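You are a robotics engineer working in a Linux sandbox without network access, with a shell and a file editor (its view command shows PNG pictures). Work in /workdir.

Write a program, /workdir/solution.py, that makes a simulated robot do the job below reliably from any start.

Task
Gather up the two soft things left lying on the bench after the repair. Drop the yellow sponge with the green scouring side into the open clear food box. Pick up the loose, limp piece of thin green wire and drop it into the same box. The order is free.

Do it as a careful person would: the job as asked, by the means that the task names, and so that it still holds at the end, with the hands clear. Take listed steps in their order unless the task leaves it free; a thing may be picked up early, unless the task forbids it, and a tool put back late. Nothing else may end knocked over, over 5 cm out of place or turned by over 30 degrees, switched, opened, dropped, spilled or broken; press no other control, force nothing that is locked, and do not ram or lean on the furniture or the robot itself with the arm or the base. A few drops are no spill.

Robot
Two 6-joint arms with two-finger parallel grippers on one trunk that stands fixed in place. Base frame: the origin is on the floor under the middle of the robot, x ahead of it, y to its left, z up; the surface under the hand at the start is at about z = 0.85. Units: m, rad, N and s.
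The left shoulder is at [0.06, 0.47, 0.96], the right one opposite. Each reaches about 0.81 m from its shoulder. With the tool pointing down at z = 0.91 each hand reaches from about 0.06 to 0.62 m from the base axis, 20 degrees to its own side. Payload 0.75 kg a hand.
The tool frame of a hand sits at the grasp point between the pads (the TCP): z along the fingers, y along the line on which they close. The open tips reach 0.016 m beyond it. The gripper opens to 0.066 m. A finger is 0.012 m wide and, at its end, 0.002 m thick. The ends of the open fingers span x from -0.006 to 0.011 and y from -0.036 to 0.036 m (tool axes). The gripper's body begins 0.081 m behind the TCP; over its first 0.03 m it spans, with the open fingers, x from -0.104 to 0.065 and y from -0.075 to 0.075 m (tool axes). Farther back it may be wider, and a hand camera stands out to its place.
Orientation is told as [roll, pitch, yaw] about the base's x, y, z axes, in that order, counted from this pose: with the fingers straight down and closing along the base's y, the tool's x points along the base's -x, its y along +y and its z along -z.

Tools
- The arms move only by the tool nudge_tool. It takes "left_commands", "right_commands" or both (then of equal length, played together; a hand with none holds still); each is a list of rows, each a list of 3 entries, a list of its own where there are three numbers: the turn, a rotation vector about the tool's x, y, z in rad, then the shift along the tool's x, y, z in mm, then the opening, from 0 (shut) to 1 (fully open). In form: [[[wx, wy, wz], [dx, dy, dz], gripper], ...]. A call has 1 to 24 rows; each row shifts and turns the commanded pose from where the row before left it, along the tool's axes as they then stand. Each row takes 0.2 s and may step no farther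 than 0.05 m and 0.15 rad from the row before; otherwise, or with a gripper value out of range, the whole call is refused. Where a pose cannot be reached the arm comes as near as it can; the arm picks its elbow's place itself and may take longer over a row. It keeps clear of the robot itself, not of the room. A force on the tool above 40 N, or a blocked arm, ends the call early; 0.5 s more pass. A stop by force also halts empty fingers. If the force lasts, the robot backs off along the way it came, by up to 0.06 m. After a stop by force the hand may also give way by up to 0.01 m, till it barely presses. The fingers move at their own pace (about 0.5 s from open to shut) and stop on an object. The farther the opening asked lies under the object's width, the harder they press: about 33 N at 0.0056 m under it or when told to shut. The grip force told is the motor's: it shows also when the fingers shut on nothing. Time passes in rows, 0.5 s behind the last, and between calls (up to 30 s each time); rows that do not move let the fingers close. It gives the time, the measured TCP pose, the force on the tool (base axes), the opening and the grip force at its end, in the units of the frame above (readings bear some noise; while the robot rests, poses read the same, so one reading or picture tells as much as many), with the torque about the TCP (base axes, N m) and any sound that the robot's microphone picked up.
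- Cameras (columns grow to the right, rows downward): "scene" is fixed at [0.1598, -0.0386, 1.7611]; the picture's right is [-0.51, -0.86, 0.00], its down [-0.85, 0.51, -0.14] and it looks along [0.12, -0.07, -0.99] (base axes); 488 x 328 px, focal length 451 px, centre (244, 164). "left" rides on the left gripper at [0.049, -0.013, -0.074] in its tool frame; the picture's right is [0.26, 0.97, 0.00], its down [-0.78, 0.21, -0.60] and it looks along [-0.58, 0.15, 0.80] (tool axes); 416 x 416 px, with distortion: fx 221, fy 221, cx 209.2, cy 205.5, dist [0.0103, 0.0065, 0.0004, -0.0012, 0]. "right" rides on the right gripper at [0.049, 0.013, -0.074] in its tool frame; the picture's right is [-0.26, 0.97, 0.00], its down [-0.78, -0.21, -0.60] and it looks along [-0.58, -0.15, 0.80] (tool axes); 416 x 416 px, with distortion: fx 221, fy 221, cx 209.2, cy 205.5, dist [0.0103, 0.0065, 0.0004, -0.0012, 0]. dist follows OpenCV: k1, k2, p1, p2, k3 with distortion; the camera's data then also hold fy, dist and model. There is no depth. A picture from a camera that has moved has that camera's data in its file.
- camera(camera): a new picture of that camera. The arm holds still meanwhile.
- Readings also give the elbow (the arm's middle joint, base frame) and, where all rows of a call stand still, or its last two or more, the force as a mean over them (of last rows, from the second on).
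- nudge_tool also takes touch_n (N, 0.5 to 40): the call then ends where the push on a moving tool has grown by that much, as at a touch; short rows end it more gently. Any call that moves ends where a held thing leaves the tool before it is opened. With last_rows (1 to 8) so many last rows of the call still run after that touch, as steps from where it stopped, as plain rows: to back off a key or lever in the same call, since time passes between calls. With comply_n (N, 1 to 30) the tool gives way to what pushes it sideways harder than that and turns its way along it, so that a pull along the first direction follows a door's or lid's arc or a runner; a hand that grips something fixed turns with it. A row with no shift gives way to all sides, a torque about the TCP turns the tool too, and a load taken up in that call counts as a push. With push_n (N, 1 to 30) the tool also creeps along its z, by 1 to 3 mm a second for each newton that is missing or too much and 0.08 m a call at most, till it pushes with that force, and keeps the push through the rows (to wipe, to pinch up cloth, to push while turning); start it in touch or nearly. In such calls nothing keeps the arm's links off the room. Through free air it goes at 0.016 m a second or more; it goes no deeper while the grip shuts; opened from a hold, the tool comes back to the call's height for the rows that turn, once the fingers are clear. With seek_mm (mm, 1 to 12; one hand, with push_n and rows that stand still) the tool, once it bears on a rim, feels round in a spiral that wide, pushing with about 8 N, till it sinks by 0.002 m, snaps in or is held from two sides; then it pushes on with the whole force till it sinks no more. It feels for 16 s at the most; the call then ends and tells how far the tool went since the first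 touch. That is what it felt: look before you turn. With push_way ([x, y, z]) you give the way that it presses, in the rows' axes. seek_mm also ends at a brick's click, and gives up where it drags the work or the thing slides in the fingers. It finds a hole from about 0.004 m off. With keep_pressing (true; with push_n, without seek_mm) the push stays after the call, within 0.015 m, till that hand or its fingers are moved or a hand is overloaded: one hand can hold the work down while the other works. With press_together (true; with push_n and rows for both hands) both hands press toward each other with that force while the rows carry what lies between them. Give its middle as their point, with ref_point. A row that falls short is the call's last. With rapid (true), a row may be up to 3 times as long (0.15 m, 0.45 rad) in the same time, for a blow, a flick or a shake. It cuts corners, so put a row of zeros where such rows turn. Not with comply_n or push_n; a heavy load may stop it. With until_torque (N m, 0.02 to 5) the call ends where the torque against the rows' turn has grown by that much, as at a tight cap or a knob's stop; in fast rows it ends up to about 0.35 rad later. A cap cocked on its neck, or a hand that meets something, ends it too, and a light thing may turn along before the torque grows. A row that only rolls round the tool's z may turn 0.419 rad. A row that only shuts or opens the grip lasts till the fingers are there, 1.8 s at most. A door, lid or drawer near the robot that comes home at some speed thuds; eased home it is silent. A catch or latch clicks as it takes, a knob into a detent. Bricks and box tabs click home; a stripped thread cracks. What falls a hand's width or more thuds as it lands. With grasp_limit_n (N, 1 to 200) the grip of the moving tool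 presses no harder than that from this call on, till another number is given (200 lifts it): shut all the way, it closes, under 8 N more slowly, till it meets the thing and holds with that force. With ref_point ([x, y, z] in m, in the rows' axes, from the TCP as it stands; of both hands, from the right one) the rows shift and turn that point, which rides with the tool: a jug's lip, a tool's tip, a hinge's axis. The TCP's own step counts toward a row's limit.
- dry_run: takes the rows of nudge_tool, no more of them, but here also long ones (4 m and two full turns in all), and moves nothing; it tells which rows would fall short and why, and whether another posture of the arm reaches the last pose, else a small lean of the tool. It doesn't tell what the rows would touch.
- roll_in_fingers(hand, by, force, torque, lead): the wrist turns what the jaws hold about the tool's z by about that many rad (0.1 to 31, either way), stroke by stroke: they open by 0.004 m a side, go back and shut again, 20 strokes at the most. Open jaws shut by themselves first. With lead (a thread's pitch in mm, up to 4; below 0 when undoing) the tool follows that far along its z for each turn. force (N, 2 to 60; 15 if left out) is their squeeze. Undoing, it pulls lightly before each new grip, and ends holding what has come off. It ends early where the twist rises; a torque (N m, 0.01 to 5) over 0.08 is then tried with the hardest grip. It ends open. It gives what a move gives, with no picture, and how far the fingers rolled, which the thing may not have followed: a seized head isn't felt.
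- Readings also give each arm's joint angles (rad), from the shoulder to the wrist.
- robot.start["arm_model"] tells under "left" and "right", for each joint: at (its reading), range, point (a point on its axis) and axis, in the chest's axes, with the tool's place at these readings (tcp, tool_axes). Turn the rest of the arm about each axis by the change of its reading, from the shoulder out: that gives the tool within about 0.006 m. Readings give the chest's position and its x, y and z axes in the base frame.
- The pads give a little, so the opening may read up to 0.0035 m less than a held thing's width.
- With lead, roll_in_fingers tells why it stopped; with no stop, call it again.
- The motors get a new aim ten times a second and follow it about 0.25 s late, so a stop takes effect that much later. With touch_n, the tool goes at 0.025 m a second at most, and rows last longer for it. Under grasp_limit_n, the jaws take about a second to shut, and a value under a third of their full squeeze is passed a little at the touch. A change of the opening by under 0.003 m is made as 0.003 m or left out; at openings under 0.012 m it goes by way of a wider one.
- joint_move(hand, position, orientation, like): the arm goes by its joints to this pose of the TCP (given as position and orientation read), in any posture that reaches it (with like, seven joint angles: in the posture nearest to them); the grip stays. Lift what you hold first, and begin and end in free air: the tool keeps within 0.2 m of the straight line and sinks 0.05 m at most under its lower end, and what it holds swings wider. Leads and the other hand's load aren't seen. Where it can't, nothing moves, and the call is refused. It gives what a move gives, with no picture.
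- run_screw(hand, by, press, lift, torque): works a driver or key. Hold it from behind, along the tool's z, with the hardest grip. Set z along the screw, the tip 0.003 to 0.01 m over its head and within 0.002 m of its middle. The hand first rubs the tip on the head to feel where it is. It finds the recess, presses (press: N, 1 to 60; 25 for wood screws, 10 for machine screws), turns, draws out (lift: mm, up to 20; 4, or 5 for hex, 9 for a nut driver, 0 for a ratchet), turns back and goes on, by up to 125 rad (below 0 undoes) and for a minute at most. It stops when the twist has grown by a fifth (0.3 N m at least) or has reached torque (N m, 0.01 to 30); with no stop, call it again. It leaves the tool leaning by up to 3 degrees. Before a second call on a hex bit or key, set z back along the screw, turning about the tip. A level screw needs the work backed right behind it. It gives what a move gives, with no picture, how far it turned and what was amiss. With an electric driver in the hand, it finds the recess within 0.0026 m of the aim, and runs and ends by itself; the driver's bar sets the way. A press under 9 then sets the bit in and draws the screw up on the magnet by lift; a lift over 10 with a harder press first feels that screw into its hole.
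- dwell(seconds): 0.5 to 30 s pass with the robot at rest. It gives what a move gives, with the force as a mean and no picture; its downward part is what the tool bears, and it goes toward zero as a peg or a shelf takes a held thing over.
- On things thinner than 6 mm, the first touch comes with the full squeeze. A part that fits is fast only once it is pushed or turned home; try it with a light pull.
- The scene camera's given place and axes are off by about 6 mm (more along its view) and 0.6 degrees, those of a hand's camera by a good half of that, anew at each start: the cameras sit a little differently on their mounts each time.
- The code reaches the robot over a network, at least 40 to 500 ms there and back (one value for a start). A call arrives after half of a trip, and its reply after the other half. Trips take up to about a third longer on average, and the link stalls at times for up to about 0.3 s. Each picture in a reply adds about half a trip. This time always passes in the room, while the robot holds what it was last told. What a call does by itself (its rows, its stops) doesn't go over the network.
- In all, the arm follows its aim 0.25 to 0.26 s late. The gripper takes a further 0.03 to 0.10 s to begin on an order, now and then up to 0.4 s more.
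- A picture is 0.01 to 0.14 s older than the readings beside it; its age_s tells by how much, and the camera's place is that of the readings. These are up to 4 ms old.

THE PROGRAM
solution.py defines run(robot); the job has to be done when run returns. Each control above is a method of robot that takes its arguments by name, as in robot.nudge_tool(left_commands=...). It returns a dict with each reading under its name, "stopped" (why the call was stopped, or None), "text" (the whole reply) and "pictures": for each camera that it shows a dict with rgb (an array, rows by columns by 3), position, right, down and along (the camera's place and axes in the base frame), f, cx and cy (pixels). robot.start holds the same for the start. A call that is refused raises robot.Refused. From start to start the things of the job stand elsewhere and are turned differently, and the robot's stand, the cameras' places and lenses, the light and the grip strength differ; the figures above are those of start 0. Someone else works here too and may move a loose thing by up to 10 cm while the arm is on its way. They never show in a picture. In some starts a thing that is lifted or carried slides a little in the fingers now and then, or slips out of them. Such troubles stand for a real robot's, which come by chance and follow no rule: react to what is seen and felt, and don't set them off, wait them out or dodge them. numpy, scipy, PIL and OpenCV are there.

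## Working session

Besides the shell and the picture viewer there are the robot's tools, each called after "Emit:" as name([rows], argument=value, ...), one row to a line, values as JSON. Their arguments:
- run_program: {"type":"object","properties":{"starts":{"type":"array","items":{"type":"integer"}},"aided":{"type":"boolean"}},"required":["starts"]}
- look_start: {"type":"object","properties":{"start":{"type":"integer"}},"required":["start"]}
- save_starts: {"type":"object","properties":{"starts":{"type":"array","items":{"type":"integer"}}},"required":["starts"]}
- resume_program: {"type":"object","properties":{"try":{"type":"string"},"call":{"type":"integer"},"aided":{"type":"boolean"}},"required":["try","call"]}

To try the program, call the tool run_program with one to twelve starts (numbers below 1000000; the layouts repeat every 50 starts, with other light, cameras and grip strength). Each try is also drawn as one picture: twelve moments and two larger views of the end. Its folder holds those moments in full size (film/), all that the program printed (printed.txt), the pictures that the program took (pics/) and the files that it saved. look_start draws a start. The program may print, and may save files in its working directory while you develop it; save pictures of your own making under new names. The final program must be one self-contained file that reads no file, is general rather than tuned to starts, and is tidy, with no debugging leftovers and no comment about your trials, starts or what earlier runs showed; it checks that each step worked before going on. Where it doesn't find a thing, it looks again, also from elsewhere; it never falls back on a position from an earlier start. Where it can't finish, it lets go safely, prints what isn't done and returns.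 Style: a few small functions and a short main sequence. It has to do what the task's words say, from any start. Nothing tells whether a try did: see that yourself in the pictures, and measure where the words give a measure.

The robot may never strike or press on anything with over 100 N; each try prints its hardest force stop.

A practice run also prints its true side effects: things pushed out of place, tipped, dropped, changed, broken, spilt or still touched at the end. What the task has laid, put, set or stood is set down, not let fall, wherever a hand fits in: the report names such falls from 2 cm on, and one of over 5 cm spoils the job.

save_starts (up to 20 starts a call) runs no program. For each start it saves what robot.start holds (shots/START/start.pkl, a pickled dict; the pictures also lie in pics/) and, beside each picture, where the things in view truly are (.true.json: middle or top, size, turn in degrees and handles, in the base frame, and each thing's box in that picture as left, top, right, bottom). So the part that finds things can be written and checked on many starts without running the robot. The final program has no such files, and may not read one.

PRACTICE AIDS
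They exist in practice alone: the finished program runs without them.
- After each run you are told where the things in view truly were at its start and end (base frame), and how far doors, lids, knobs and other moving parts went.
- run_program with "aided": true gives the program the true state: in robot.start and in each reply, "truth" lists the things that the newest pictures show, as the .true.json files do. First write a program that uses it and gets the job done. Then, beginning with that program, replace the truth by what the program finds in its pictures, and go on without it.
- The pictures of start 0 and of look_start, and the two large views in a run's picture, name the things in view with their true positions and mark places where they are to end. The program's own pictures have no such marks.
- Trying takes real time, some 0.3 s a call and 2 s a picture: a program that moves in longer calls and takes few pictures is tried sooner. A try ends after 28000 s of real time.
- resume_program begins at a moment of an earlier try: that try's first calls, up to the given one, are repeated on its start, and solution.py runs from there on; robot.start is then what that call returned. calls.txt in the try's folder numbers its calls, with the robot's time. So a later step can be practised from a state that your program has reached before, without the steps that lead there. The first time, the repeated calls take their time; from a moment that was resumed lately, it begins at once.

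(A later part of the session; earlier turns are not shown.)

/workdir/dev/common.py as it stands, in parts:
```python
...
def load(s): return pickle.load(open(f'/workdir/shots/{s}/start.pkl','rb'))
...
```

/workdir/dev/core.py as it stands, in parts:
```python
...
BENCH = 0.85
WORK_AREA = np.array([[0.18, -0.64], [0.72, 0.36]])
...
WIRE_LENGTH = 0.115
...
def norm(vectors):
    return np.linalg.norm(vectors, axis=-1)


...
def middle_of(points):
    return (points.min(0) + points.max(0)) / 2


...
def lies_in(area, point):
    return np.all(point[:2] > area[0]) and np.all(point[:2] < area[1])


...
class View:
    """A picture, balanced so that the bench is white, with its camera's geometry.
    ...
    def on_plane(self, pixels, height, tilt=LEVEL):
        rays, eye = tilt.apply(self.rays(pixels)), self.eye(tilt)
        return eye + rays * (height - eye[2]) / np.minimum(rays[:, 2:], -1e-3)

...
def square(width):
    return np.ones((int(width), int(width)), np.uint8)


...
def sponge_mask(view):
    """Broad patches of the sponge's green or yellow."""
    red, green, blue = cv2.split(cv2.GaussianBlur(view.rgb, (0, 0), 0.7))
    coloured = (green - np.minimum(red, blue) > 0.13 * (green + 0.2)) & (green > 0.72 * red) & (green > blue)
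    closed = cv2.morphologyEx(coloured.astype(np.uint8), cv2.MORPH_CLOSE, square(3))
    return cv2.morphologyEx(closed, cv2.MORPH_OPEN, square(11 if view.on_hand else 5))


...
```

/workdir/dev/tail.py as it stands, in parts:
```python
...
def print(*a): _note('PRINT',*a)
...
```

Emit:
run_program(starts=[157,216,160,161,162,163,164,165,167,168,170,171], aided=true)

```text
start 157: the program ran to its end; ended at 105 s after 74 calls; force stops 0; side effects: none; picture: runs/043_start157/film.png
truly, at the start (base frame, m): sponge middle [0.471, -0.352, 0.866]; food box middle [0.443, -0.02, 0.88], turned 74.0 degrees; green wire middle [0.563, -0.218, 0.851]
truly, at the end (base frame, m): sponge middle [0.444, -0.013, 0.872]; food box middle [0.443, -0.02, 0.88], turned 74.0 degrees; green wire middle [0.43, -0.023, 0.855]; throttle slider middle [0.637, -0.592, 0.892], slid to -0.0 (shut 0.0, open 0.04)
truly, parts that move: throttle slider slides from 0 (shut) to 40 (open) mm: -0 at the start, -0 to -0 on the way, -0 at the end; front left wheel turns from 0 (shut) to 360 (open) degrees: -0 at the start, -0 to -0 on the way, -0 at the end; suspension arm turns from 0 (shut) to 7 (open) degrees: -0 at the start, -0 to -0 on the way, -0 at the end; suspension arm turns from 0 (shut) to 7 (open) degrees: -0 at the start, -0 to -0 on the way, -0 at the end; servo lead turns from 0 (shut) to 50 (open) degrees: -0 at the start, -0 to -0 on the way, -0 at the end; steering knuckle turns from 0 (shut) to 16 (open) degrees: 0 at the start, 0 to 0 on the way, 0 at the end; front right wheel turns from 0 (shut) to 360 (open) degrees: 0 at the start, 0 to 0 on the way, 0 at the end; pickup wheel turns from 0 (shut) to 360 (open) degrees: -0 at the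 start, -0 to -0 on the way, -0 at the end

start 216: the program ran to its end; ended at 114 s after 73 calls; force stops 0; side effects: none; picture: runs/043_start216/film.png
truly, at the start (base frame, m): sponge middle [0.562, -0.335, 0.866]; food box middle [0.518, 0.024, 0.88], turned -172.0 degrees; green wire middle [0.563, -0.218, 0.851]
truly, at the end (base frame, m): sponge middle [0.527, 0.026, 0.872]; food box middle [0.518, 0.024, 0.88], turned -172.0 degrees
truly, parts that move: front left wheel turns from 0 (shut) to 360 (open) degrees: -0 at the start, -0 to -0 on the way, -0 at the end; suspension arm turns from 0 (shut) to 7 (open) degrees: -0 at the start, -0 to -0 on the way, -0 at the end; suspension arm turns from 0 (shut) to 7 (open) degrees: -0 at the start, -0 to -0 on the way, -0 at the end; pickup wheel turns from 0 (shut) to 360 (open) degrees: -0 at the start, -0 to -0 on the way, -0 at the end; steering knuckle turns from 0 (shut) to 16 (open) degrees: 0 at the start, 0 to 0 on the way, 0 at the end; front right wheel turns from 0 (shut) to 360 (open) degrees: 0 at the start, 0 to 0 on the way, 0 at the end; servo lead turns from 0 (shut) to 50 (open) degrees: -0 at the start, -0 to -0 on the way, 0 at the end; pickup wheel turns from 0 (shut) to 360 (open) degrees: -0 at the start, -0 to -0 on the way, -0 at the end

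start 160: the program ran to its end; ended at 97 s after 71 calls; force stops 0; side effects: none; picture: runs/043_start160/film.png
truly, at the start (base frame, m): sponge middle [0.368, -0.311, 0.866]; food box middle [0.375, 0.056, 0.88], turned 32.0 degrees; green wire middle [0.513, -0.118, 0.851]
truly, at the end (base frame, m): sponge middle [0.378, 0.058, 0.872]; food box middle [0.375, 0.056, 0.88], turned 32.0 degrees; throttle slider middle [0.587, -0.492, 0.892], slid to -0.0 (shut 0.0, open 0.04); transmitter power switch middle [0.595, -0.538, 0.892], slid to 0.0 (shut 0.0, open 0.012); steering wheel middle [0.607, -0.6, 0.894], turned to 45.0 degrees (shut 0.0, open 90.0)
truly, parts that move: throttle slider slides from 0 (shut) to 40 (open) mm: -0 at the start, -0 to -0 on the way, -0 at the end; transmitter power switch slides from 0 (shut) to 12 (open) mm: 0 at the start, 0 to 0 on the way, 0 at the end; front left wheel turns from 0 (shut) to 360 (open) degrees: -0 at the start, -0 to -0 on the way, -0 at the end; suspension arm turns from 0 (shut) to 7 (open) degrees: -0 at the start, -0 to -0 on the way, -0 at the end; servo lead turns from 0 (shut) to 50 (open) degrees: -0 at the start, -0 to -0 on the way, -0 at the end; servo lead turns from 0 (shut) to 50 (open) degrees: 0 at the start, 0 to 0 on the way, 0 at the end; suspension arm turns from 0 (shut) to 7 (open) degrees: -0 at the start, -0 to -0 on the way, -0 at the end; steering knuckle turns from 0 (shut) to 16 (open) degrees: 0 at the start, 0 to 0 on the way, 0 at the end

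start 161: the program ran to its end; ended at 110 s after 74 calls; force stops 0; side effects: none; picture: runs/043_start161/film.png
truly, at the start (base frame, m): sponge middle [0.498, -0.34, 0.866]; food box middle [0.381, -0.115, 0.88], turned -89.0 degrees; green wire middle [0.513, -0.218, 0.851]; front left wheel middle [0.687, -0.152, 0.88], turned to -0.0 degrees (shut 0.0, open 360.0); servo lead middle [0.72, -0.213, 0.861], turned to -0.0 degrees (shut 0.0, open 50.0); rally car shell middle [0.752, -0.343, 0.89], turned -27.0 degrees
truly, at the end (base frame, m): sponge middle [0.38, -0.113, 0.872]; food box middle [0.381, -0.115, 0.88], turned -89.0 degrees; throttle slider middle [0.587, -0.592, 0.892], slid to -0.0 (shut 0.0, open 0.04); transmitter power switch middle [0.595, -0.638, 0.892], slid to 0.0 (shut 0.0, open 0.012); steering wheel middle [0.607, -0.7, 0.894], turned to 45.0 degrees (shut 0.0, open 90.0)
truly, parts that move: front left wheel turns from 0 (shut) to 360 (open) degrees: -0 at the start, -0 to -0 on the way, -0 at the end; servo lead turns from 0 (shut) to 50 (open) degrees: -0 at the start, -0 to -0 on the way, -0 at the end; steering wheel turns from 0 (shut) to 90 (open) degrees: 45 at the start, 45 to 45 on the way, 45 at the end; suspension arm turns from 0 (shut) to 7 (open) degrees: -0 at the start, -0 to -0 on the way, -0 at the end; suspension arm turns from 0 (shut) to 7 (open) degrees: -0 at the start, -0 to -0 on the way, -0 at the end; steering knuckle turns from 0 (shut) to 16 (open) degrees: 0 at the start, 0 to 0 on the way, 0 at the end; front right wheel turns from 0 (shut) to 360 (open) degrees: 0 at the start, 0 to 0 on the way, 0 at the end; battery strap turns from 180 (shut) to 0 (open) degrees: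 -0 at the start, -0 to -0 on the way, -0 at the end

start 162: the program ran to its end; ended at 129 s after 79 calls; force stops 0; side effects: none; picture: runs/043_start162/film.png
truly, at the start (base frame, m): sponge middle [0.448, -0.282, 0.866]; food box middle [0.351, -0.019, 0.88], turned -124.0 degrees; green wire middle [0.463, -0.168, 0.851]
truly, at the end (base frame, m): sponge middle [0.353, -0.019, 0.872]; food box middle [0.351, -0.019, 0.88], turned -124.0 degrees; green wire middle [0.348, -0.013, 0.855]; throttle slider middle [0.537, -0.542, 0.892], slid to -0.0 (shut 0.0, open 0.04); transmitter power switch middle [0.545, -0.588, 0.892], slid to 0.0 (shut 0.0, open 0.012); steering wheel middle [0.557, -0.65, 0.894], turned to 45.0 degrees (shut 0.0, open 90.0); radio transmitter middle [0.596, -0.6, 0.893], turned -90.0 degrees; marker cone middle [0.555, -0.755, 0.871], turned -90.0 degrees; marker cone middle [0.515, -0.825, 0.871], turned -67.0 degrees
truly, parts that move: front left wheel turns from 0 (shut) to 360 (open) degrees: -0 at the start, -0 to -0 on the way, -0 at the end; suspension arm turns from 0 (shut) to 7 (open) degrees: -0 at the start, -0 to -0 on the way, -0 at the end; servo lead turns from 0 (shut) to 50 (open) degrees: -0 at the start, -0 to -0 on the way, -0 at the end; servo lead turns from 0 (shut) to 50 (open) degrees: 0 at the start, 0 to 0 on the way, 0 at the end; suspension arm turns from 0 (shut) to 7 (open) degrees: -0 at the start, -0 to -0 on the way, -0 at the end; steering knuckle turns from 0 (shut) to 16 (open) degrees: 0 at the start, 0 to 0 on the way, 0 at the end; front right wheel turns from 0 (shut) to 360 (open) degrees: 0 at the start, 0 to 0 on the way, 0 at the end; pickup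 wheel turns from 0 (shut) to 360 (open) degrees: -0 at the start, -0 to -0 on the way, -0 at the end

start 163: the program ran to its end; ended at 98 s after 70 calls; force stops 0; side effects: none; picture: runs/043_start163/film.png
truly, at the start (base frame, m): sponge middle [0.396, -0.332, 0.866]; food box middle [0.369, 0.021, 0.88], turned -90.0 degrees; green wire middle [0.513, -0.168, 0.851]
truly, at the end (base frame, m): sponge middle [0.369, 0.026, 0.872]; food box middle [0.369, 0.021, 0.88], turned -90.0 degrees; green wire middle [0.354, 0.031, 0.855]; throttle slider middle [0.587, -0.542, 0.892], slid to -0.0 (shut 0.0, open 0.04); transmitter power switch middle [0.595, -0.588, 0.892], slid to 0.0 (shut 0.0, open 0.012); steering wheel middle [0.607, -0.65, 0.894], turned to 45.0 degrees (shut 0.0, open 90.0)
truly, parts that move: throttle slider slides from 0 (shut) to 40 (open) mm: -0 at the start, -0 to -0 on the way, -0 at the end; transmitter power switch slides from 0 (shut) to 12 (open) mm: 0 at the start, 0 to 0 on the way, 0 at the end; steering wheel turns from 0 (shut) to 90 (open) degrees: 45 at the start, 45 to 45 on the way, 45 at the end; front left wheel turns from 0 (shut) to 360 (open) degrees: -0 at the start, -0 to -0 on the way, -0 at the end; suspension arm turns from 0 (shut) to 7 (open) degrees: -0 at the start, -0 to -0 on the way, -0 at the end; servo lead turns from 0 (shut) to 50 (open) degrees: -0 at the start, -0 to -0 on the way, -0 at the end; steering knuckle turns from 0 (shut) to 16 (open) degrees: 0 at the start, 0 to 0 on the way, 0 at the end; front right wheel turns from 0 (shut) to 360 (open) degrees: 0 at the start, 0 to 0 on the way, 0 at the end

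start 164: the program ran to its end; ended at 97 s after 73 calls; force stops 0; side effects: none; picture: runs/043_start164/film.png
truly, at the start (base frame, m): sponge middle [0.321, -0.31, 0.866]; food box middle [0.379, -0.036, 0.88], turned -148.0 degrees; green wire middle [0.513, -0.168, 0.851]
truly, at the end (base frame, m): sponge middle [0.379, -0.037, 0.872]; food box middle [0.379, -0.036, 0.88], turned -148.0 degrees; throttle slider middle [0.587, -0.542, 0.892], slid to -0.0 (shut 0.0, open 0.04); transmitter power switch middle [0.595, -0.588, 0.892], slid to 0.0 (shut 0.0, open 0.012); steering wheel middle [0.607, -0.65, 0.894], turned to 45.0 degrees (shut 0.0, open 90.0)
truly, parts that move: throttle slider slides from 0 (shut) to 40 (open) mm: -0 at the start, -0 to -0 on the way, -0 at the end; transmitter power switch slides from 0 (shut) to 12 (open) mm: 0 at the start, 0 to 0 on the way, 0 at the end; steering wheel turns from 0 (shut) to 90 (open) degrees: 45 at the start, 45 to 45 on the way, 45 at the end; front left wheel turns from 0 (shut) to 360 (open) degrees: -0 at the start, -0 to -0 on the way, -0 at the end; suspension arm turns from 0 (shut) to 7 (open) degrees: -0 at the start, -0 to -0 on the way, -0 at the end; servo lead turns from 0 (shut) to 50 (open) degrees: -0 at the start, -0 to -0 on the way, -0 at the end; servo lead turns from 0 (shut) to 50 (open) degrees: 0 at the start, 0 to 0 on the way, 0 at the end; steering knuckle turns from 0 (shut) to 16 (open) degrees: 0 at the start, 0 to 0 on the way, 0 at the end

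start 165: the program ran to its end; ended at 92 s after 74 calls; force stops 0; side effects: none; picture: runs/043_start165/film.png
truly, at the start (base frame, m): sponge middle [0.318, -0.284, 0.866]; food box middle [0.389, -0.01, 0.88], turned -127.0 degrees; green wire middle [0.513, -0.118, 0.851]
truly, at the end (base frame, m): sponge middle [0.392, -0.008, 0.872]; food box middle [0.389, -0.01, 0.88], turned -127.0 degrees; throttle slider middle [0.587, -0.492, 0.892], slid to -0.0 (shut 0.0, open 0.04); transmitter power switch middle [0.595, -0.538, 0.892], slid to 0.0 (shut 0.0, open 0.012); steering wheel middle [0.607, -0.6, 0.894], turned to 45.0 degrees (shut 0.0, open 90.0)
truly, parts that move: steering wheel turns from 0 (shut) to 90 (open) degrees: 45 at the start, 45 to 45 on the way, 45 at the end; front left wheel turns from 0 (shut) to 360 (open) degrees: -0 at the start, -0 to -0 on the way, -0 at the end; suspension arm turns from 0 (shut) to 7 (open) degrees: -0 at the start, -0 to -0 on the way, -0 at the end; servo lead turns from 0 (shut) to 50 (open) degrees: -0 at the start, -0 to -0 on the way, -0 at the end; servo lead turns from 0 (shut) to 50 (open) degrees: 0 at the start, 0 to 0 on the way, 0 at the end; servo lead turns from 0 (shut) to 50 (open) degrees: -0 at the start, -0 to -0 on the way, -0 at the end; steering knuckle turns from 0 (shut) to 16 (open) degrees: 0 at the start, 0 to 0 on the way, 0 at the end; front right wheel turns from 0 (shut) to 360 (open) degrees: 0 at the start, 0 to 0 on the way, 0 at the end

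start 167: the program ran to its end; ended at 207 s after 148 calls; force stops 0; side effects: none; picture: runs/043_start167/film.png
truly, at the start (base frame, m): sponge middle [0.332, -0.184, 0.866]; food box middle [0.391, 0.098, 0.88], turned -14.0 degrees; green wire middle [0.513, -0.118, 0.851]
truly, at the end (base frame, m): sponge middle [0.394, 0.101, 0.872]; food box middle [0.391, 0.101, 0.88], turned -14.0 degrees; green wire middle [0.391, 0.108, 0.855]; throttle slider middle [0.587, -0.492, 0.892], slid to -0.0 (shut 0.0, open 0.04); transmitter power switch middle [0.595, -0.538, 0.892], slid to 0.0 (shut 0.0, open 0.012); steering wheel middle [0.607, -0.6, 0.894], turned to 45.0 degrees (shut 0.0, open 90.0)
truly, parts that move: throttle slider slides from 0 (shut) to 40 (open) mm: -0 at the start, -0 to -0 on the way, -0 at the end; steering wheel turns from 0 (shut) to 90 (open) degrees: 45 at the start, 45 to 45 on the way, 45 at the end; front left wheel turns from 0 (shut) to 360 (open) degrees: -0 at the start, -0 to -0 on the way, -0 at the end; servo lead turns from 0 (shut) to 50 (open) degrees: -0 at the start, -0 to -0 on the way, -0 at the end; servo lead turns from 0 (shut) to 50 (open) degrees: 0 at the start, 0 to 0 on the way, 0 at the end; suspension arm turns from 0 (shut) to 7 (open) degrees: -0 at the start, -0 to -0 on the way, -0 at the end; front right wheel turns from 0 (shut) to 360 (open) degrees: 0 at the start, 0 to 0 on the way, 0 at the end; motor fan turns from 0 (shut) to 360 (open) degrees: -0 at the start, -0 to -0 on the way, -0 at the end

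start 168: the program ran to its end; ended at 114 s after 78 calls; force stops 0; side effects: none; picture: runs/043_start168/film.png
truly, at the start (base frame, m): sponge middle [0.343, -0.278, 0.866]; food box middle [0.303, 0.042, 0.88], turned -152.0 degrees; green wire middle [0.463, -0.168, 0.851]; pickup wheel middle [0.693, 0.156, 0.878], turned to -0.0 degrees (shut 0.0, open 360.0); front left wheel middle [0.637, -0.102, 0.88], turned to -0.0 degrees (shut 0.0, open 360.0); car stand middle [0.64, 0.48, 0.876], turned 0.0 degrees
truly, at the end (base frame, m): sponge middle [0.311, 0.046, 0.872]; food box middle [0.303, 0.042, 0.88], turned -152.0 degrees; throttle slider middle [0.537, -0.542, 0.892], slid to -0.0 (shut 0.0, open 0.04); transmitter power switch middle [0.545, -0.588, 0.892], slid to 0.0 (shut 0.0, open 0.012); steering wheel middle [0.557, -0.65, 0.894], turned to 45.0 degrees (shut 0.0, open 90.0); radio transmitter middle [0.596, -0.6, 0.893], turned -90.0 degrees; marker cone middle [0.555, -0.755, 0.871], turned -90.0 degrees
truly, parts that move: pickup wheel turns from 0 (shut) to 360 (open) degrees: -0 at the start, -0 to -0 on the way, -0 at the end; front left wheel turns from 0 (shut) to 360 (open) degrees: -0 at the start, -0 to -0 on the way, -0 at the end; throttle slider slides from 0 (shut) to 40 (open) mm: -0 at the start, -0 to -0 on the way, -0 at the end; steering wheel turns from 0 (shut) to 90 (open) degrees: 45 at the start, 45 to 45 on the way, 45 at the end; suspension arm turns from 0 (shut) to 7 (open) degrees: -0 at the start, -0 to -0 on the way, -0 at the end; servo lead turns from 0 (shut) to 50 (open) degrees: -0 at the start, -0 to -0 on the way, -0 at the end; servo lead turns from 0 (shut)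 to 50 (open) degrees: 0 at the start, 0 to 0 on the way, 0 at the end; steering knuckle turns from 0 (shut) to 16 (open) degrees: 0 at the start, 0 to 0 on the way, 0 at the end

start 170: the program ran to its end; ended at 161 s after 126 calls; force stops 0; side effects: none; picture: runs/043_start170/film.png
truly, at the start (base frame, m): sponge middle [0.391, -0.209, 0.866]; food box middle [0.366, 0.138, 0.88], turned 129.0 degrees; green wire middle [0.463, -0.118, 0.851]; front left wheel middle [0.637, -0.052, 0.88], turned to -0.0 degrees (shut 0.0, open 360.0); suspension arm middle [0.664, -0.029, 0.874], turned to -0.0 degrees (shut 0.0, open 7.0)
truly, at the end (base frame, m): sponge middle [0.368, 0.136, 0.872]; food box middle [0.366, 0.138, 0.88], turned 129.0 degrees; green wire middle [0.354, 0.129, 0.855]; throttle slider middle [0.537, -0.492, 0.892], slid to -0.0 (shut 0.0, open 0.04); transmitter power switch middle [0.545, -0.538, 0.892], slid to 0.0 (shut 0.0, open 0.012); steering wheel middle [0.557, -0.6, 0.894], turned to 45.0 degrees (shut 0.0, open 90.0); radio transmitter middle [0.596, -0.55, 0.893], turned -90.0 degrees
truly, parts that move: front left wheel turns from 0 (shut) to 360 (open) degrees: -0 at the start, -0 to -0 on the way, -0 at the end; suspension arm turns from 0 (shut) to 7 (open) degrees: -0 at the start, -0 to -0 on the way, -0 at the end; servo lead turns from 0 (shut) to 50 (open) degrees: -0 at the start, -0 to -0 on the way, -0 at the end; servo lead turns from 0 (shut) to 50 (open) degrees: 0 at the start, 0 to 0 on the way, 0 at the end; suspension arm turns from 0 (shut) to 7 (open) degrees: -0 at the start, -0 to -0 on the way, -0 at the end; motor fan turns from 0 (shut) to 360 (open) degrees: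 -0 at the start, -0 to -0 on the way, -0 at the end; front right wheel turns from 0 (shut) to 360 (open) degrees: 0 at the start, 0 to 0 on the way, 0 at the end; rear left wheel turns from 0 (shut) to 360 (open) degrees: -0 at the start, -0 to -0 on the way, -0 at the end

start 171: the program ran to its end; ended at 87 s after 69 calls; force stops 0; side effects: none; picture: runs/043_start171/film.png
truly, at the start (base frame, m): sponge middle [0.33, -0.28, 0.866]; food box middle [0.368, 0.002, 0.88], turned 3.0 degrees; green wire middle [0.513, -0.168, 0.851]
truly, at the end (base frame, m): sponge middle [0.37, 0.003, 0.872]; food box middle [0.368, 0.002, 0.88], turned 3.0 degrees; throttle slider middle [0.587, -0.542, 0.892], slid to -0.0 (shut 0.0, open 0.04); transmitter power switch middle [0.595, -0.588, 0.892], slid to 0.0 (shut 0.0, open 0.012); steering wheel middle [0.607, -0.65, 0.894], turned to 45.0 degrees (shut 0.0, open 90.0)
truly, parts that move: front left wheel turns from 0 (shut) to 360 (open) degrees: -0 at the start, -0 to -0 on the way, -0 at the end; suspension arm turns from 0 (shut) to 7 (open) degrees: -0 at the start, -0 to -0 on the way, -0 at the end; servo lead turns from 0 (shut) to 50 (open) degrees: -0 at the start, -0 to -0 on the way, -0 at the end; suspension arm turns from 0 (shut) to 7 (open) degrees: -0 at the start, -0 to -0 on the way, -0 at the end; servo lead turns from 0 (shut) to 50 (open) degrees: -0 at the start, -0 to -0 on the way, -0 at the end; servo lead turns from 0 (shut) to 50 (open) degrees: 0 at the start, 0 to 0 on the way, 0 at the end; servo lead turns from 0 (shut) to 50 (open) degrees: -0 at the start, -0 to -0 on the way, -0 at the end; steering knuckle turns from 0 (shut) to 16 (open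) degrees: 0 at the start, 0 to 0 on the way, 0 at the end
```

```bash
cd /workdir/dev; python3 summ.py 043
```

```text
043_start157 t=104.4 g[-6, 12, 5] s[7, 1, 22] | g Win e g Sin
043_start160 t=96.3 g[6, 17, 5] s[4, 0, 22] | g Win e g Sin
043_start161 t=109.8 g[6, -17, 5] s[-2, -1, 22] | g Win e g Sin
043_start162 t=128.1 g[-3, -6, 5] s[-1, 2, 22] | g g g Win e g g g Sin
043_start163 t=97.7 g[-10, -15, 5] s[-5, 0, 22] | g Win e g Sin
043_start164 t=96.5 g[19, 4, 5] s[1, 1, 22] | g Win e g Sin
043_start165 t=91.9 g[14, -12, 6] s[-3, 1, 22] | g Win e g Sin
043_start167 t=206.1 g[-2, 7, 5] s[3, 1, 22] | [40.3] relay [52.6] the wire is not where it was [62.7] the wire is not where it was [72.7] the wire is not where it was g Win e [153.7] relay e g Sin
043_start168 t=113.4 g[-7, -15, 5] s[-9, 0, 22] | g g g Win e g g g Sin
043_start170 t=160.7 g[1, 15, 5] s[-3, 0, 22] | [34.8] relay g Win e [108.8] relay e g g g Sin
043_start171 t=86.5 g[-11, 1, 5] s[2, 1, 22] | g Win e g Sin
043_start216 t=114.0 g[-9, 12, 5] s[-9, -1, 22] | g Win e g Sin
```

```bash
cd /workdir/dev; cut -c1-170 ../runs/043_start167/notes.txt | sed -n 25,110p; cat pics.py
```

```text
      TRUE green wire (0.512, -0.116, 0.851) 0.851
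16 t25.4 r set_opening<pick_wire [ 511.  -100.7  868.2] [-1 -7 47] Fz 6.4 gap 0.0011 19.9  
      TRUE green wire (0.511, -0.115, 0.851) 0.851
17 t28.0 r rise<pick_wire [ 516.3 -105.1  967.6] [ -3 -12  46] Fz -8.6 gap 0.0009 19.3  
      TRUE green wire (0.514, -0.112, 0.942) 0.958
18 PIC 4 right colour_at_tips<pick_wire
      TRUE green wire (0.514, -0.113, 0.943) 0.959
     colour_at_tips [ True  True]
     free_spot [360. -15. 850.]
19 t31.4 r carry<set_down [360.8 -25.8 975.9] [  2  -6 115] Fz -3.1 gap 0.0009 18.7  
      TRUE green wire (0.365, -0.037, 0.951) 0.961
20 t33.5 r close_in<set_down [352.5 -24.7 916.8] [  3  -7 115] Fz 2.8 gap 0.0009 19.6  
      TRUE green wire (0.356, -0.036, 0.892) 0.903
21 t34.9 r close_in<set_down [354.3 -22.4 901.9] [  2  -8 115] Fz 3.3 gap 0.0009 19.5  
      TRUE green wire (0.359, -0.035, 0.879) 0.889
22 t36.0 r close_in<set_down [355.1 -22.3 894. ] [  1  -8 115] Fz 3.9 gap 0.0009 19.2  
      TRUE green wire (0.36, -0.036, 0.873) 0.881
23 t37.0 r close_in<set_down [354.8 -23.  889.1] [  1  -8 115] Fz 4.3 gap 0.0009 18.7  
      TRUE green wire (0.36, -0.036, 0.869) 0.876
24 t37.9 r close_in<set_down [355.2 -22.6 888.7] [  1  -8 116] Fz 4.4 gap 0.0009 19.2  
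      TRUE green wire (0.36, -0.036, 0.869) 0.875
25 t38.8 r close_in<set_down [355.4 -23.4 888. ] [  1  -8 116] Fz 3.4 gap 0.0009 19.0  
      TRUE green wire (0.36, -0.037, 0.868) 0.874
26 t40.3 r set_opening<set_down [355.8 -23.8 887.6] [  1  -8 116] Fz 4.0 gap 0.0279 0.0  
      TRUE green wire (0.364, -0.037, 0.851) 0.851
27 t42.2 r rise<empty_hand [356.6 -23.9 977.4] [  2  -7 115] Fz -9.6 gap 0.0279 0.0  
28 PIC 5 right colour_at_tips<load_clings
     colour_at_tips [False False]
29 t46.2 r park<clear_away [ 242.6 -560.9 1102. ] [ 1  1 18] Fz -10.1 gap 0.0658 0.1  
30 t47.2 r park<clear_away [ 241.7 -561.2 1097.4] [ 1  1 17] Fz 8.8 gap 0.0658 0.2  
31 PIC 6 scene look_from_above
     find_box top[388 111 907] yaw165.9 tilt[ 0. -0.] h60 s0.92
     find_wire n62 mid[ 623 -513  850] span101
     free_spot [360. -15. 850.]
32 t52.6 r look_at<pick_wire [ 612.9 -546.9  979.5] [-8  0 81] Fz -7.6 gap 0.0658 0.0  
33 PIC 7 right look_at<pick_wire
     find_wire None
PRINT Starting over: the wire is not where it was
34 t54.0 r rise<empty_hand [ 615.4 -546.5  980.7] [-8  0 82] Fz 3.8 gap 0.0658 0.0  
35 t56.7 r park<clear_away [ 245.7 -561.6 1096.3] [ 0  0 18] Fz 6.5 gap 0.0658 0.0  
36 t57.6 r park<clear_away [ 244.2 -561.9 1096. ] [ 1  0 17] Fz 6.7 gap 0.0658 0.0  
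37 PIC 8 scene look_from_above
     find_box top[388 111 906] yaw166.3 tilt[ 0. -0.] h60 s0.93
     find_wire n61 mid[ 624 -512  850] span101
     free_spot [360. -15. 850.]
38 t62.7 r look_at<pick_wire [ 612.9 -544.1  981.4] [-8  0 81] Fz -7.4 gap 0.0658 0.1  
39 PIC 9 right look_at<pick_wire
     find_wire None
PRINT Starting over: the wire is not where it was
40 t64.0 r rise<empty_hand [ 615.7 -544.4  981.4] [-8  0 82] Fz 6.4 gap 0.0658 0.0  
41 t66.7 r park<clear_away [ 244.9 -561.  1096. ] [ 1  0 18] Fz 6.0 gap 0.0658 0.0  
42 t67.6 r park<clear_away [ 243.2 -561.2 1096. ] [ 1  1 18] Fz 5.3 gap 0.0658 0.0  
43 PIC 10 scene look_from_above
     find_box top[388 111 906] yaw166.1 tilt[ 0. -0.] h60 s0.92
     find_wire n60 mid[ 623 -514  850] span101
     free_spot [360. -15. 850.]
44 t72.7 r look_at<pick_wire [ 611.9 -548.9  980.2] [-8  0 81] Fz -8.4 gap 0.0658 0.0  
45 PIC 11 right look_at<pick_wire
     find_wire None
PRINT Starting over: the wire is not where it was
46 t73.9 r rise<empty_hand [ 614.1 -549.2  982.1] [-8  0 82] Fz 1.5 gap 0.0658 0.0  
47 t76.7 r park<clear_away [ 245.9 -560.9 1095.3] [ 1  0 18] Fz 7.0 gap 0.0658 0.1  
48 t77.6 r park<clear_away [ 244.2 -561.2 1095.4] [ 1  1 17] Fz 5.2 gap 0.0658 0.1  
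49 PIC 12 scene look_from_above
     find_box top[388 111 906] yaw166.2 tilt[ 0. -0.] h60 s0.93
     find_wire n40 mid[348   1 850] span79
50 t83.0 l look_at<inspect [ 361.8  121.1 1015.7] [  0   1 -14] Fz -6.8 gap 0.066 0.1  
51 PIC 13 left look_at<inspect
     find_box top[387  93 912] yaw163.0 tilt[2.2 0.1] h60 s0.80
52 t85.7 l look_at<pick_wire [330.6  18.5 984. ] [  0   1 -46] Fz -8.0 gap 0.066 0.1  
53 PIC 14 left look_at<pick_wire
     find_wire n185 mid[360 -50 850] span115
54 t87.8 l pick_wire<fetch [360.4 -39.6 902.9] [  0  -9 -54] Fz -1.9 gap 0.0161 0.0  
55 PIC 15 left pick_wire<fetch
     follow_wire [368.8 -39.2 850. ]
56 t89.4 l close_in<pick_wire [368.4 -41.5 891.3] [  2 -11 -55] Fz 5.6 gap 0.0161 0.0  
57 t90.4 l close_in<pick_wire [368.3 -39.  882.5] [  2 -11 -55] Fz 5.0 gap 0.0161 0.0  
58 t91.3 l close_in<pick_wire [368.3 -38.5 880.4] [  2 -10 -55] Fz 5.1 gap 0.0161 0.0  
59 PIC 16 left pick_wire<fetch
     follow_wire [369.1 -38.3 850. ]
60 t92.6 l close_in<pick_wire [367.4 -36.8 874.5] [  2 -10 -55] Fz -1.4 gap 0.0161 0.2  
61 t95.1 l work_on_bench<pick_wire [367.8 -37.9 870.9] [  2 -10 -55] Fz 7.5 gap 0.0159 0.1  
62 t97.2 l set_opening<work_on_bench [366.6 -40.  870.8] [  2 -10 -55] Fz 7.6 gap 0.0057 0.0  
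63 t98.3 l set_opening<pick_wire [366.  -41.3 870.4] [  2 -10 -55] Fz 15.8 gap 0.0011 14.1  
      TRUE green wire (0.364, -0.038, 0.851) 0.851
64 t100.8 l rise<pick_wire [370.4 -40.6 966.7] [  0 -15 -54] Fz -3.8 gap 0.0011 14.1  
import sys; from common import *
run=sys.argv[1]; log=pickle.load(open(glob.glob(f'/workdir/runs/{run}')[0]+'/log.pkl','rb'))
idx=[int(a) for a in sys.argv[2].split(',')] if len(sys.argv)>2 else range(len(log)); k=float(sys.argv[3]) if len(sys.argv)>3 else 0.6
ims=[label(cv2.resize(log[i]['pic']['rgb'],None,fx=k*416/log[i]['pic']['rgb'].shape[1],fy=k*416/log[i]['pic']['rgb'].shape[1],interpolation=cv2.INTER_AREA),f"{i} {log[i]['who'][:12]}") for i in idx]
save('a.png',grid(ims,min(len(ims),int(1500/416/k))))
```

```bash
cd /workdir/dev; python3 pics.py 043_start167 6,7,12,14 1.6
```

```text
(no output)
```

View /workdir/view/a.png

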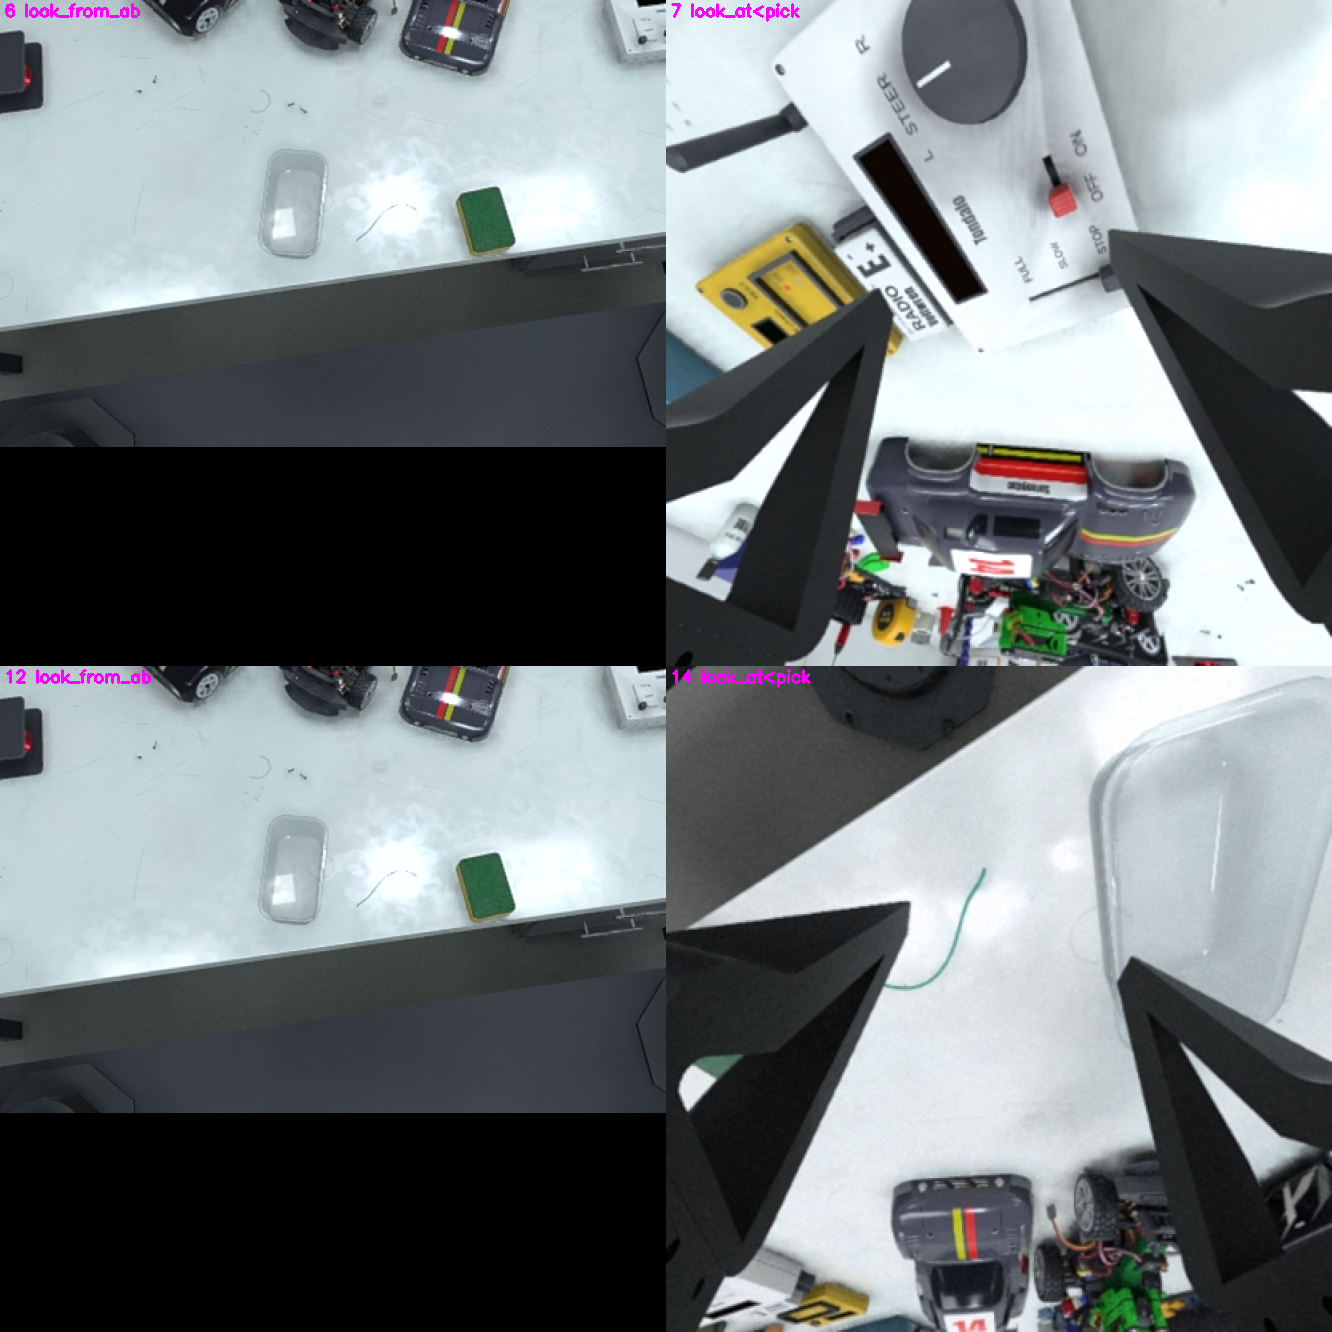

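```bash
cd /workdir/dev; cat common.py; cat > fs.py <<'EOF'
import sys; from common import *
from core import *
import core
def strands(view):
    scale = 1
    rgb = view.rgb
    ground = cv2.morphologyEx(rgb, cv2.MORPH_CLOSE, square(5 * scale))
    ridge = 1 - rgb[..., 0] / ground[..., 0].clip(0.01)
    tint = cv2.GaussianBlur(rgb[..., 1] - rgb[..., 0], (0, 0), 0.7)
    tint -= cv2.blur(cv2.morphologyEx(cv2.blur(tint, (3, 3)), cv2.MORPH_OPEN, square(15)), (5, 5)).clip(-0.05)
    line = (ridge > 0.12) & (tint > 0.013 * scale) & (ground.min(-1) > 0.45)
    line &= cv2.dilate(sponge_mask(view), square(5)) == 0
    clutter = (view.rgb.max(-1) < 0.42) | (rgb[..., 0] - rgb[..., 1] > 0.15)
    count, labels = cv2.connectedComponents(cv2.dilate(line.astype(np.uint8), square(7)))
    out=[]
    for label in np.flatnonzero(np.bincount(labels[line], minlength=count) >= 10):
        strand, border = line & (labels == label), ~line & (labels == label)
        if clutter[border].mean() < 0.12 and np.median(tint[strand]) > 0.02 * scale:
            pts=view.on_plane(np.argwhere(strand)[:, ::-1],BENCH); span=norm(np.ptp(pts,axis=0))
            if lies_in(WORK_AREA, middle_of(pts)) and 0.35 * WIRE_LENGTH < span < 1.6 * WIRE_LENGTH:
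                gb=view.grey[border]
                out.append(dict(mid=middle_of(pts),span=span,n=strand.sum(),score=(ridge*tint)[strand].sum(),tint=np.median(tint[strand]),ridge=np.median(ridge[strand]),clut=clutter[border].mean(),rel=np.percentile(gb,10)/np.percentile(gb,80),ground=np.median(gb),tb=np.median(tint[border])))
    return out
rows=[]
for d in sorted(glob.glob('/workdir/runs/0[34]*')):
    try: log=pickle.load(open(d+'/log.pkl','rb'))
    except Exception: continue
    w=None
    for i,e in enumerate(log):
        for t in e.get('truth') or []:
            if t['name']=='green wire': w=np.array(t['centre'])
        if e['cam']=='scene' and 'deliver' not in e['who']:
            tr=[np.array(t['centre']) for t in e.get('truth') or [] if t['name']=='green wire']
            box=[np.array(t['centre']) for t in e.get('truth') or [] if t['name']=='food box']
            S=strands(View(e['pic']))
            ww=tr[0] if tr else w
            ok=False
            for s in S:
                s['true']=ww is not None and norm((s['mid']-ww)[:2])<0.07; s['who']=(d.split('/')[-1],i); s['inbox']=bool(box) and ww is not None and norm((box[0]-ww)[:2])<.06; rows.append(s); ok|=s['true']
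            if tr and not ok and box and norm((box[0]-ww)[:2])>.07: print('missed',d.split('/')[-1],i,tr[0])
pickle.dump(rows,open('fs.pkl','wb'))
F=[r for r in rows if not r['true']]; T=[r for r in rows if r['true'] and not r['inbox']]
print(len(F),len(T))
for r in F: print(r['who'],np.round(r['mid'],2),{k:round(float(r[k]),3) for k in('span','n','score','tint','ridge','clut','rel','ground','tb')})
for k in('span','n','score','tint','ridge','clut','rel','ground','tb'): print(k,np.round(np.percentile([r[k] for r in T],[0,1,5,50,95,100]),3))
EOF
python3 fs.py
```

```text
import pickle, json, numpy as np, cv2, os, glob
def load(s): return pickle.load(open(f'/workdir/shots/{s}/start.pkl','rb'))
def truth(s):
    T={}
    for c in ('scene','right','left'):
        for t in json.load(open(f'/workdir/shots/{s}/pics/000_{c}.true.json'))['things']:
            T.setdefault(t['name'],t)
    return T
def save(name,rgb): cv2.imwrite('/workdir/view/'+name, np.ascontiguousarray(rgb[...,::-1]))
def grid(ims,n):
    h=max(i.shape[0] for i in ims); w=max(i.shape[1] for i in ims)
    ims=[np.pad(i,((0,h-i.shape[0]),(0,w-i.shape[1]),(0,0))) for i in ims]
    while len(ims)%n: ims.append(np.zeros_like(ims[0]))
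    return np.vstack([np.hstack(ims[i:i+n]) for i in range(0,len(ims),n)])
def label(im,t):
    im=np.ascontiguousarray(im).copy(); cv2.putText(im,str(t),(4,16),0,0.55,(255,0,255),2); return im
missed 039_start74 0 [ 0.513 -0.218  0.851]
12 187
('033_start61', 0) [ 0.42 -0.19  0.85] {'span': 0.06, 'n': 30.0, 'score': 0.098, 'tint': 0.02, 'ridge': 0.149, 'clut': 0.0, 'rel': 0.84, 'ground': 1.073, 'tb': 0.014}
('033_start61', 0) [ 0.35 -0.08  0.85] {'span': 0.073, 'n': 80.0, 'score': 0.46, 'tint': 0.031, 'ridge': 0.188, 'clut': 0.0, 'rel': 0.614, 'ground': 1.005, 'tb': 0.008}
('033_start61', 10) [ 0.4  -0.2   0.85] {'span': 0.048, 'n': 15.0, 'score': 0.051, 'tint': 0.026, 'ridge': 0.137, 'clut': 0.0, 'rel': 0.867, 'ground': 1.115, 'tb': 0.014}
('041_start159', 0) [ 0.58 -0.13  0.85] {'span': 0.112, 'n': 45.0, 'score': 0.674, 'tint': 0.042, 'ridge': 0.286, 'clut': 0.0, 'rel': 0.932, 'ground': 1.035, 'tb': 0.005}
('041_start169', 0) [0.4  0.07 0.85] {'span': 0.114, 'n': 118.0, 'score': 1.118, 'tint': 0.042, 'ridge': 0.225, 'clut': 0.0, 'rel': 0.831, 'ground': 1.192, 'tb': 0.011}
('041_start169', 9) [0.4  0.06 0.85] {'span': 0.102, 'n': 121.0, 'score': 1.161, 'tint': 0.043, 'ridge': 0.221, 'clut': 0.0, 'rel': 0.812, 'ground': 1.2, 'tb': 0.009}
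('041_start175', 0) [0.5  0.   0.85] {'span': 0.157, 'n': 192.0, 'score': 1.293, 'tint': 0.03, 'ridge': 0.221, 'clut': 0.0, 'rel': 0.899, 'ground': 1.007, 'tb': 0.009}
('041_start175', 24) [0.45 0.01 0.85] {'span': 0.076, 'n': 74.0, 'score': 0.441, 'tint': 0.032, 'ridge': 0.177, 'clut': 0.003, 'rel': 0.861, 'ground': 0.985, 'tb': 0.017}
('043_start167', 0) [ 0.62 -0.5   0.85] {'span': 0.047, 'n': 41.0, 'score': 0.432, 'tint': 0.025, 'ridge': 0.389, 'clut': 0.0, 'rel': 0.768, 'ground': 0.946, 'tb': 0.002}
('043_start167', 6) [ 0.64 -0.53  0.85] {'span': 0.101, 'n': 62.0, 'score': 0.594, 'tint': 0.021, 'ridge': 0.376, 'clut': 0.025, 'rel': 0.784, 'ground': 0.995, 'tb': 0.005}
('043_start167', 8) [ 0.64 -0.53  0.85] {'span': 0.101, 'n': 61.0, 'score': 0.575, 'tint': 0.021, 'ridge': 0.372, 'clut': 0.025, 'rel': 0.779, 'ground': 0.991, 'tb': 0.004}
('043_start167', 10) [ 0.64 -0.53  0.85] {'span': 0.101, 'n': 60.0, 'score': 0.583, 'tint': 0.02, 'ridge': 0.379, 'clut': 0.02, 'rel': 0.783, 'ground': 0.994, 'tb': 0.004}
span [0.079 0.079 0.09  0.108 0.112 0.114]
n [ 21.    32.72  39.    69.   102.7  113.  ]
score [0.11  0.298 0.322 1.076 2.947 4.919]
tint [0.022 0.025 0.031 0.051 0.076 0.107]
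ridge [0.205 0.214 0.224 0.325 0.469 0.516]
clut [0.    0.    0.    0.    0.    0.065]
rel [0.749 0.782 0.796 0.937 0.961 0.995]
ground [0.944 0.954 0.964 1.005 1.182 1.246]
tb [-0.002 -0.001  0.003  0.007  0.011  0.012]
```

```bash
cd /workdir/dev; sed -i "s/score=(ridge\*tint)\[strand\].sum(),/score=(ridge*tint)[strand].sum(),s2=(ridge*(tint-0.02))[strand].sum(),/" fs.py; cat >> fs.py <<'EOF'
print()
for w in sorted({r['who'] for r in F}):
    print(w,[(r['true'],r['inbox'],round(float(r['score']),2),round(float(r['s2']),2),round(float(r['tint']),3),int(r['n'])) for r in rows if r['who']==w])
EOF
python3 fs.py | tail -12; cp p2.py p2_043.py
```

```text
('033_start61', 0) [(np.True_, np.False_, 0.86, 0.49, 0.046, 67), (np.False_, np.False_, 0.1, 0.0, 0.02, 30), (np.False_, np.False_, 0.46, 0.16, 0.031, 80)]
('033_start61', 10) [(np.False_, np.True_, 0.05, 0.01, 0.026, 15), (np.True_, np.True_, 0.8, 0.26, 0.03, 122)]
('041_start159', 0) [(False, False, 0.67, 0.38, 0.042, 45)]
('041_start169', 0) [(np.False_, np.False_, 1.12, 0.57, 0.042, 118), (np.True_, np.False_, 0.49, 0.22, 0.036, 55)]
('041_start169', 9) [(np.False_, np.False_, 1.16, 0.6, 0.043, 121), (np.True_, np.False_, 0.55, 0.28, 0.039, 53)]
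('041_start175', 0) [(np.False_, np.False_, 1.29, 0.39, 0.03, 192), (np.True_, np.False_, 0.89, 0.52, 0.047, 67)]
('041_start175', 24) [(np.False_, np.True_, 0.44, 0.15, 0.032, 74)]
('043_start167', 0) [(np.False_, np.False_, 0.43, 0.09, 0.025, 41), (np.True_, np.False_, 0.93, 0.52, 0.045, 80)]
('043_start167', 6) [(np.False_, np.False_, 0.59, 0.1, 0.021, 62), (np.True_, np.False_, 0.3, 0.1, 0.031, 39)]
('043_start167', 8) [(np.False_, np.False_, 0.58, 0.08, 0.021, 61), (np.True_, np.False_, 0.31, 0.11, 0.031, 41)]
('043_start167', 10) [(np.False_, np.False_, 0.58, 0.09, 0.02, 60), (np.True_, np.False_, 0.3, 0.11, 0.03, 40)]
```

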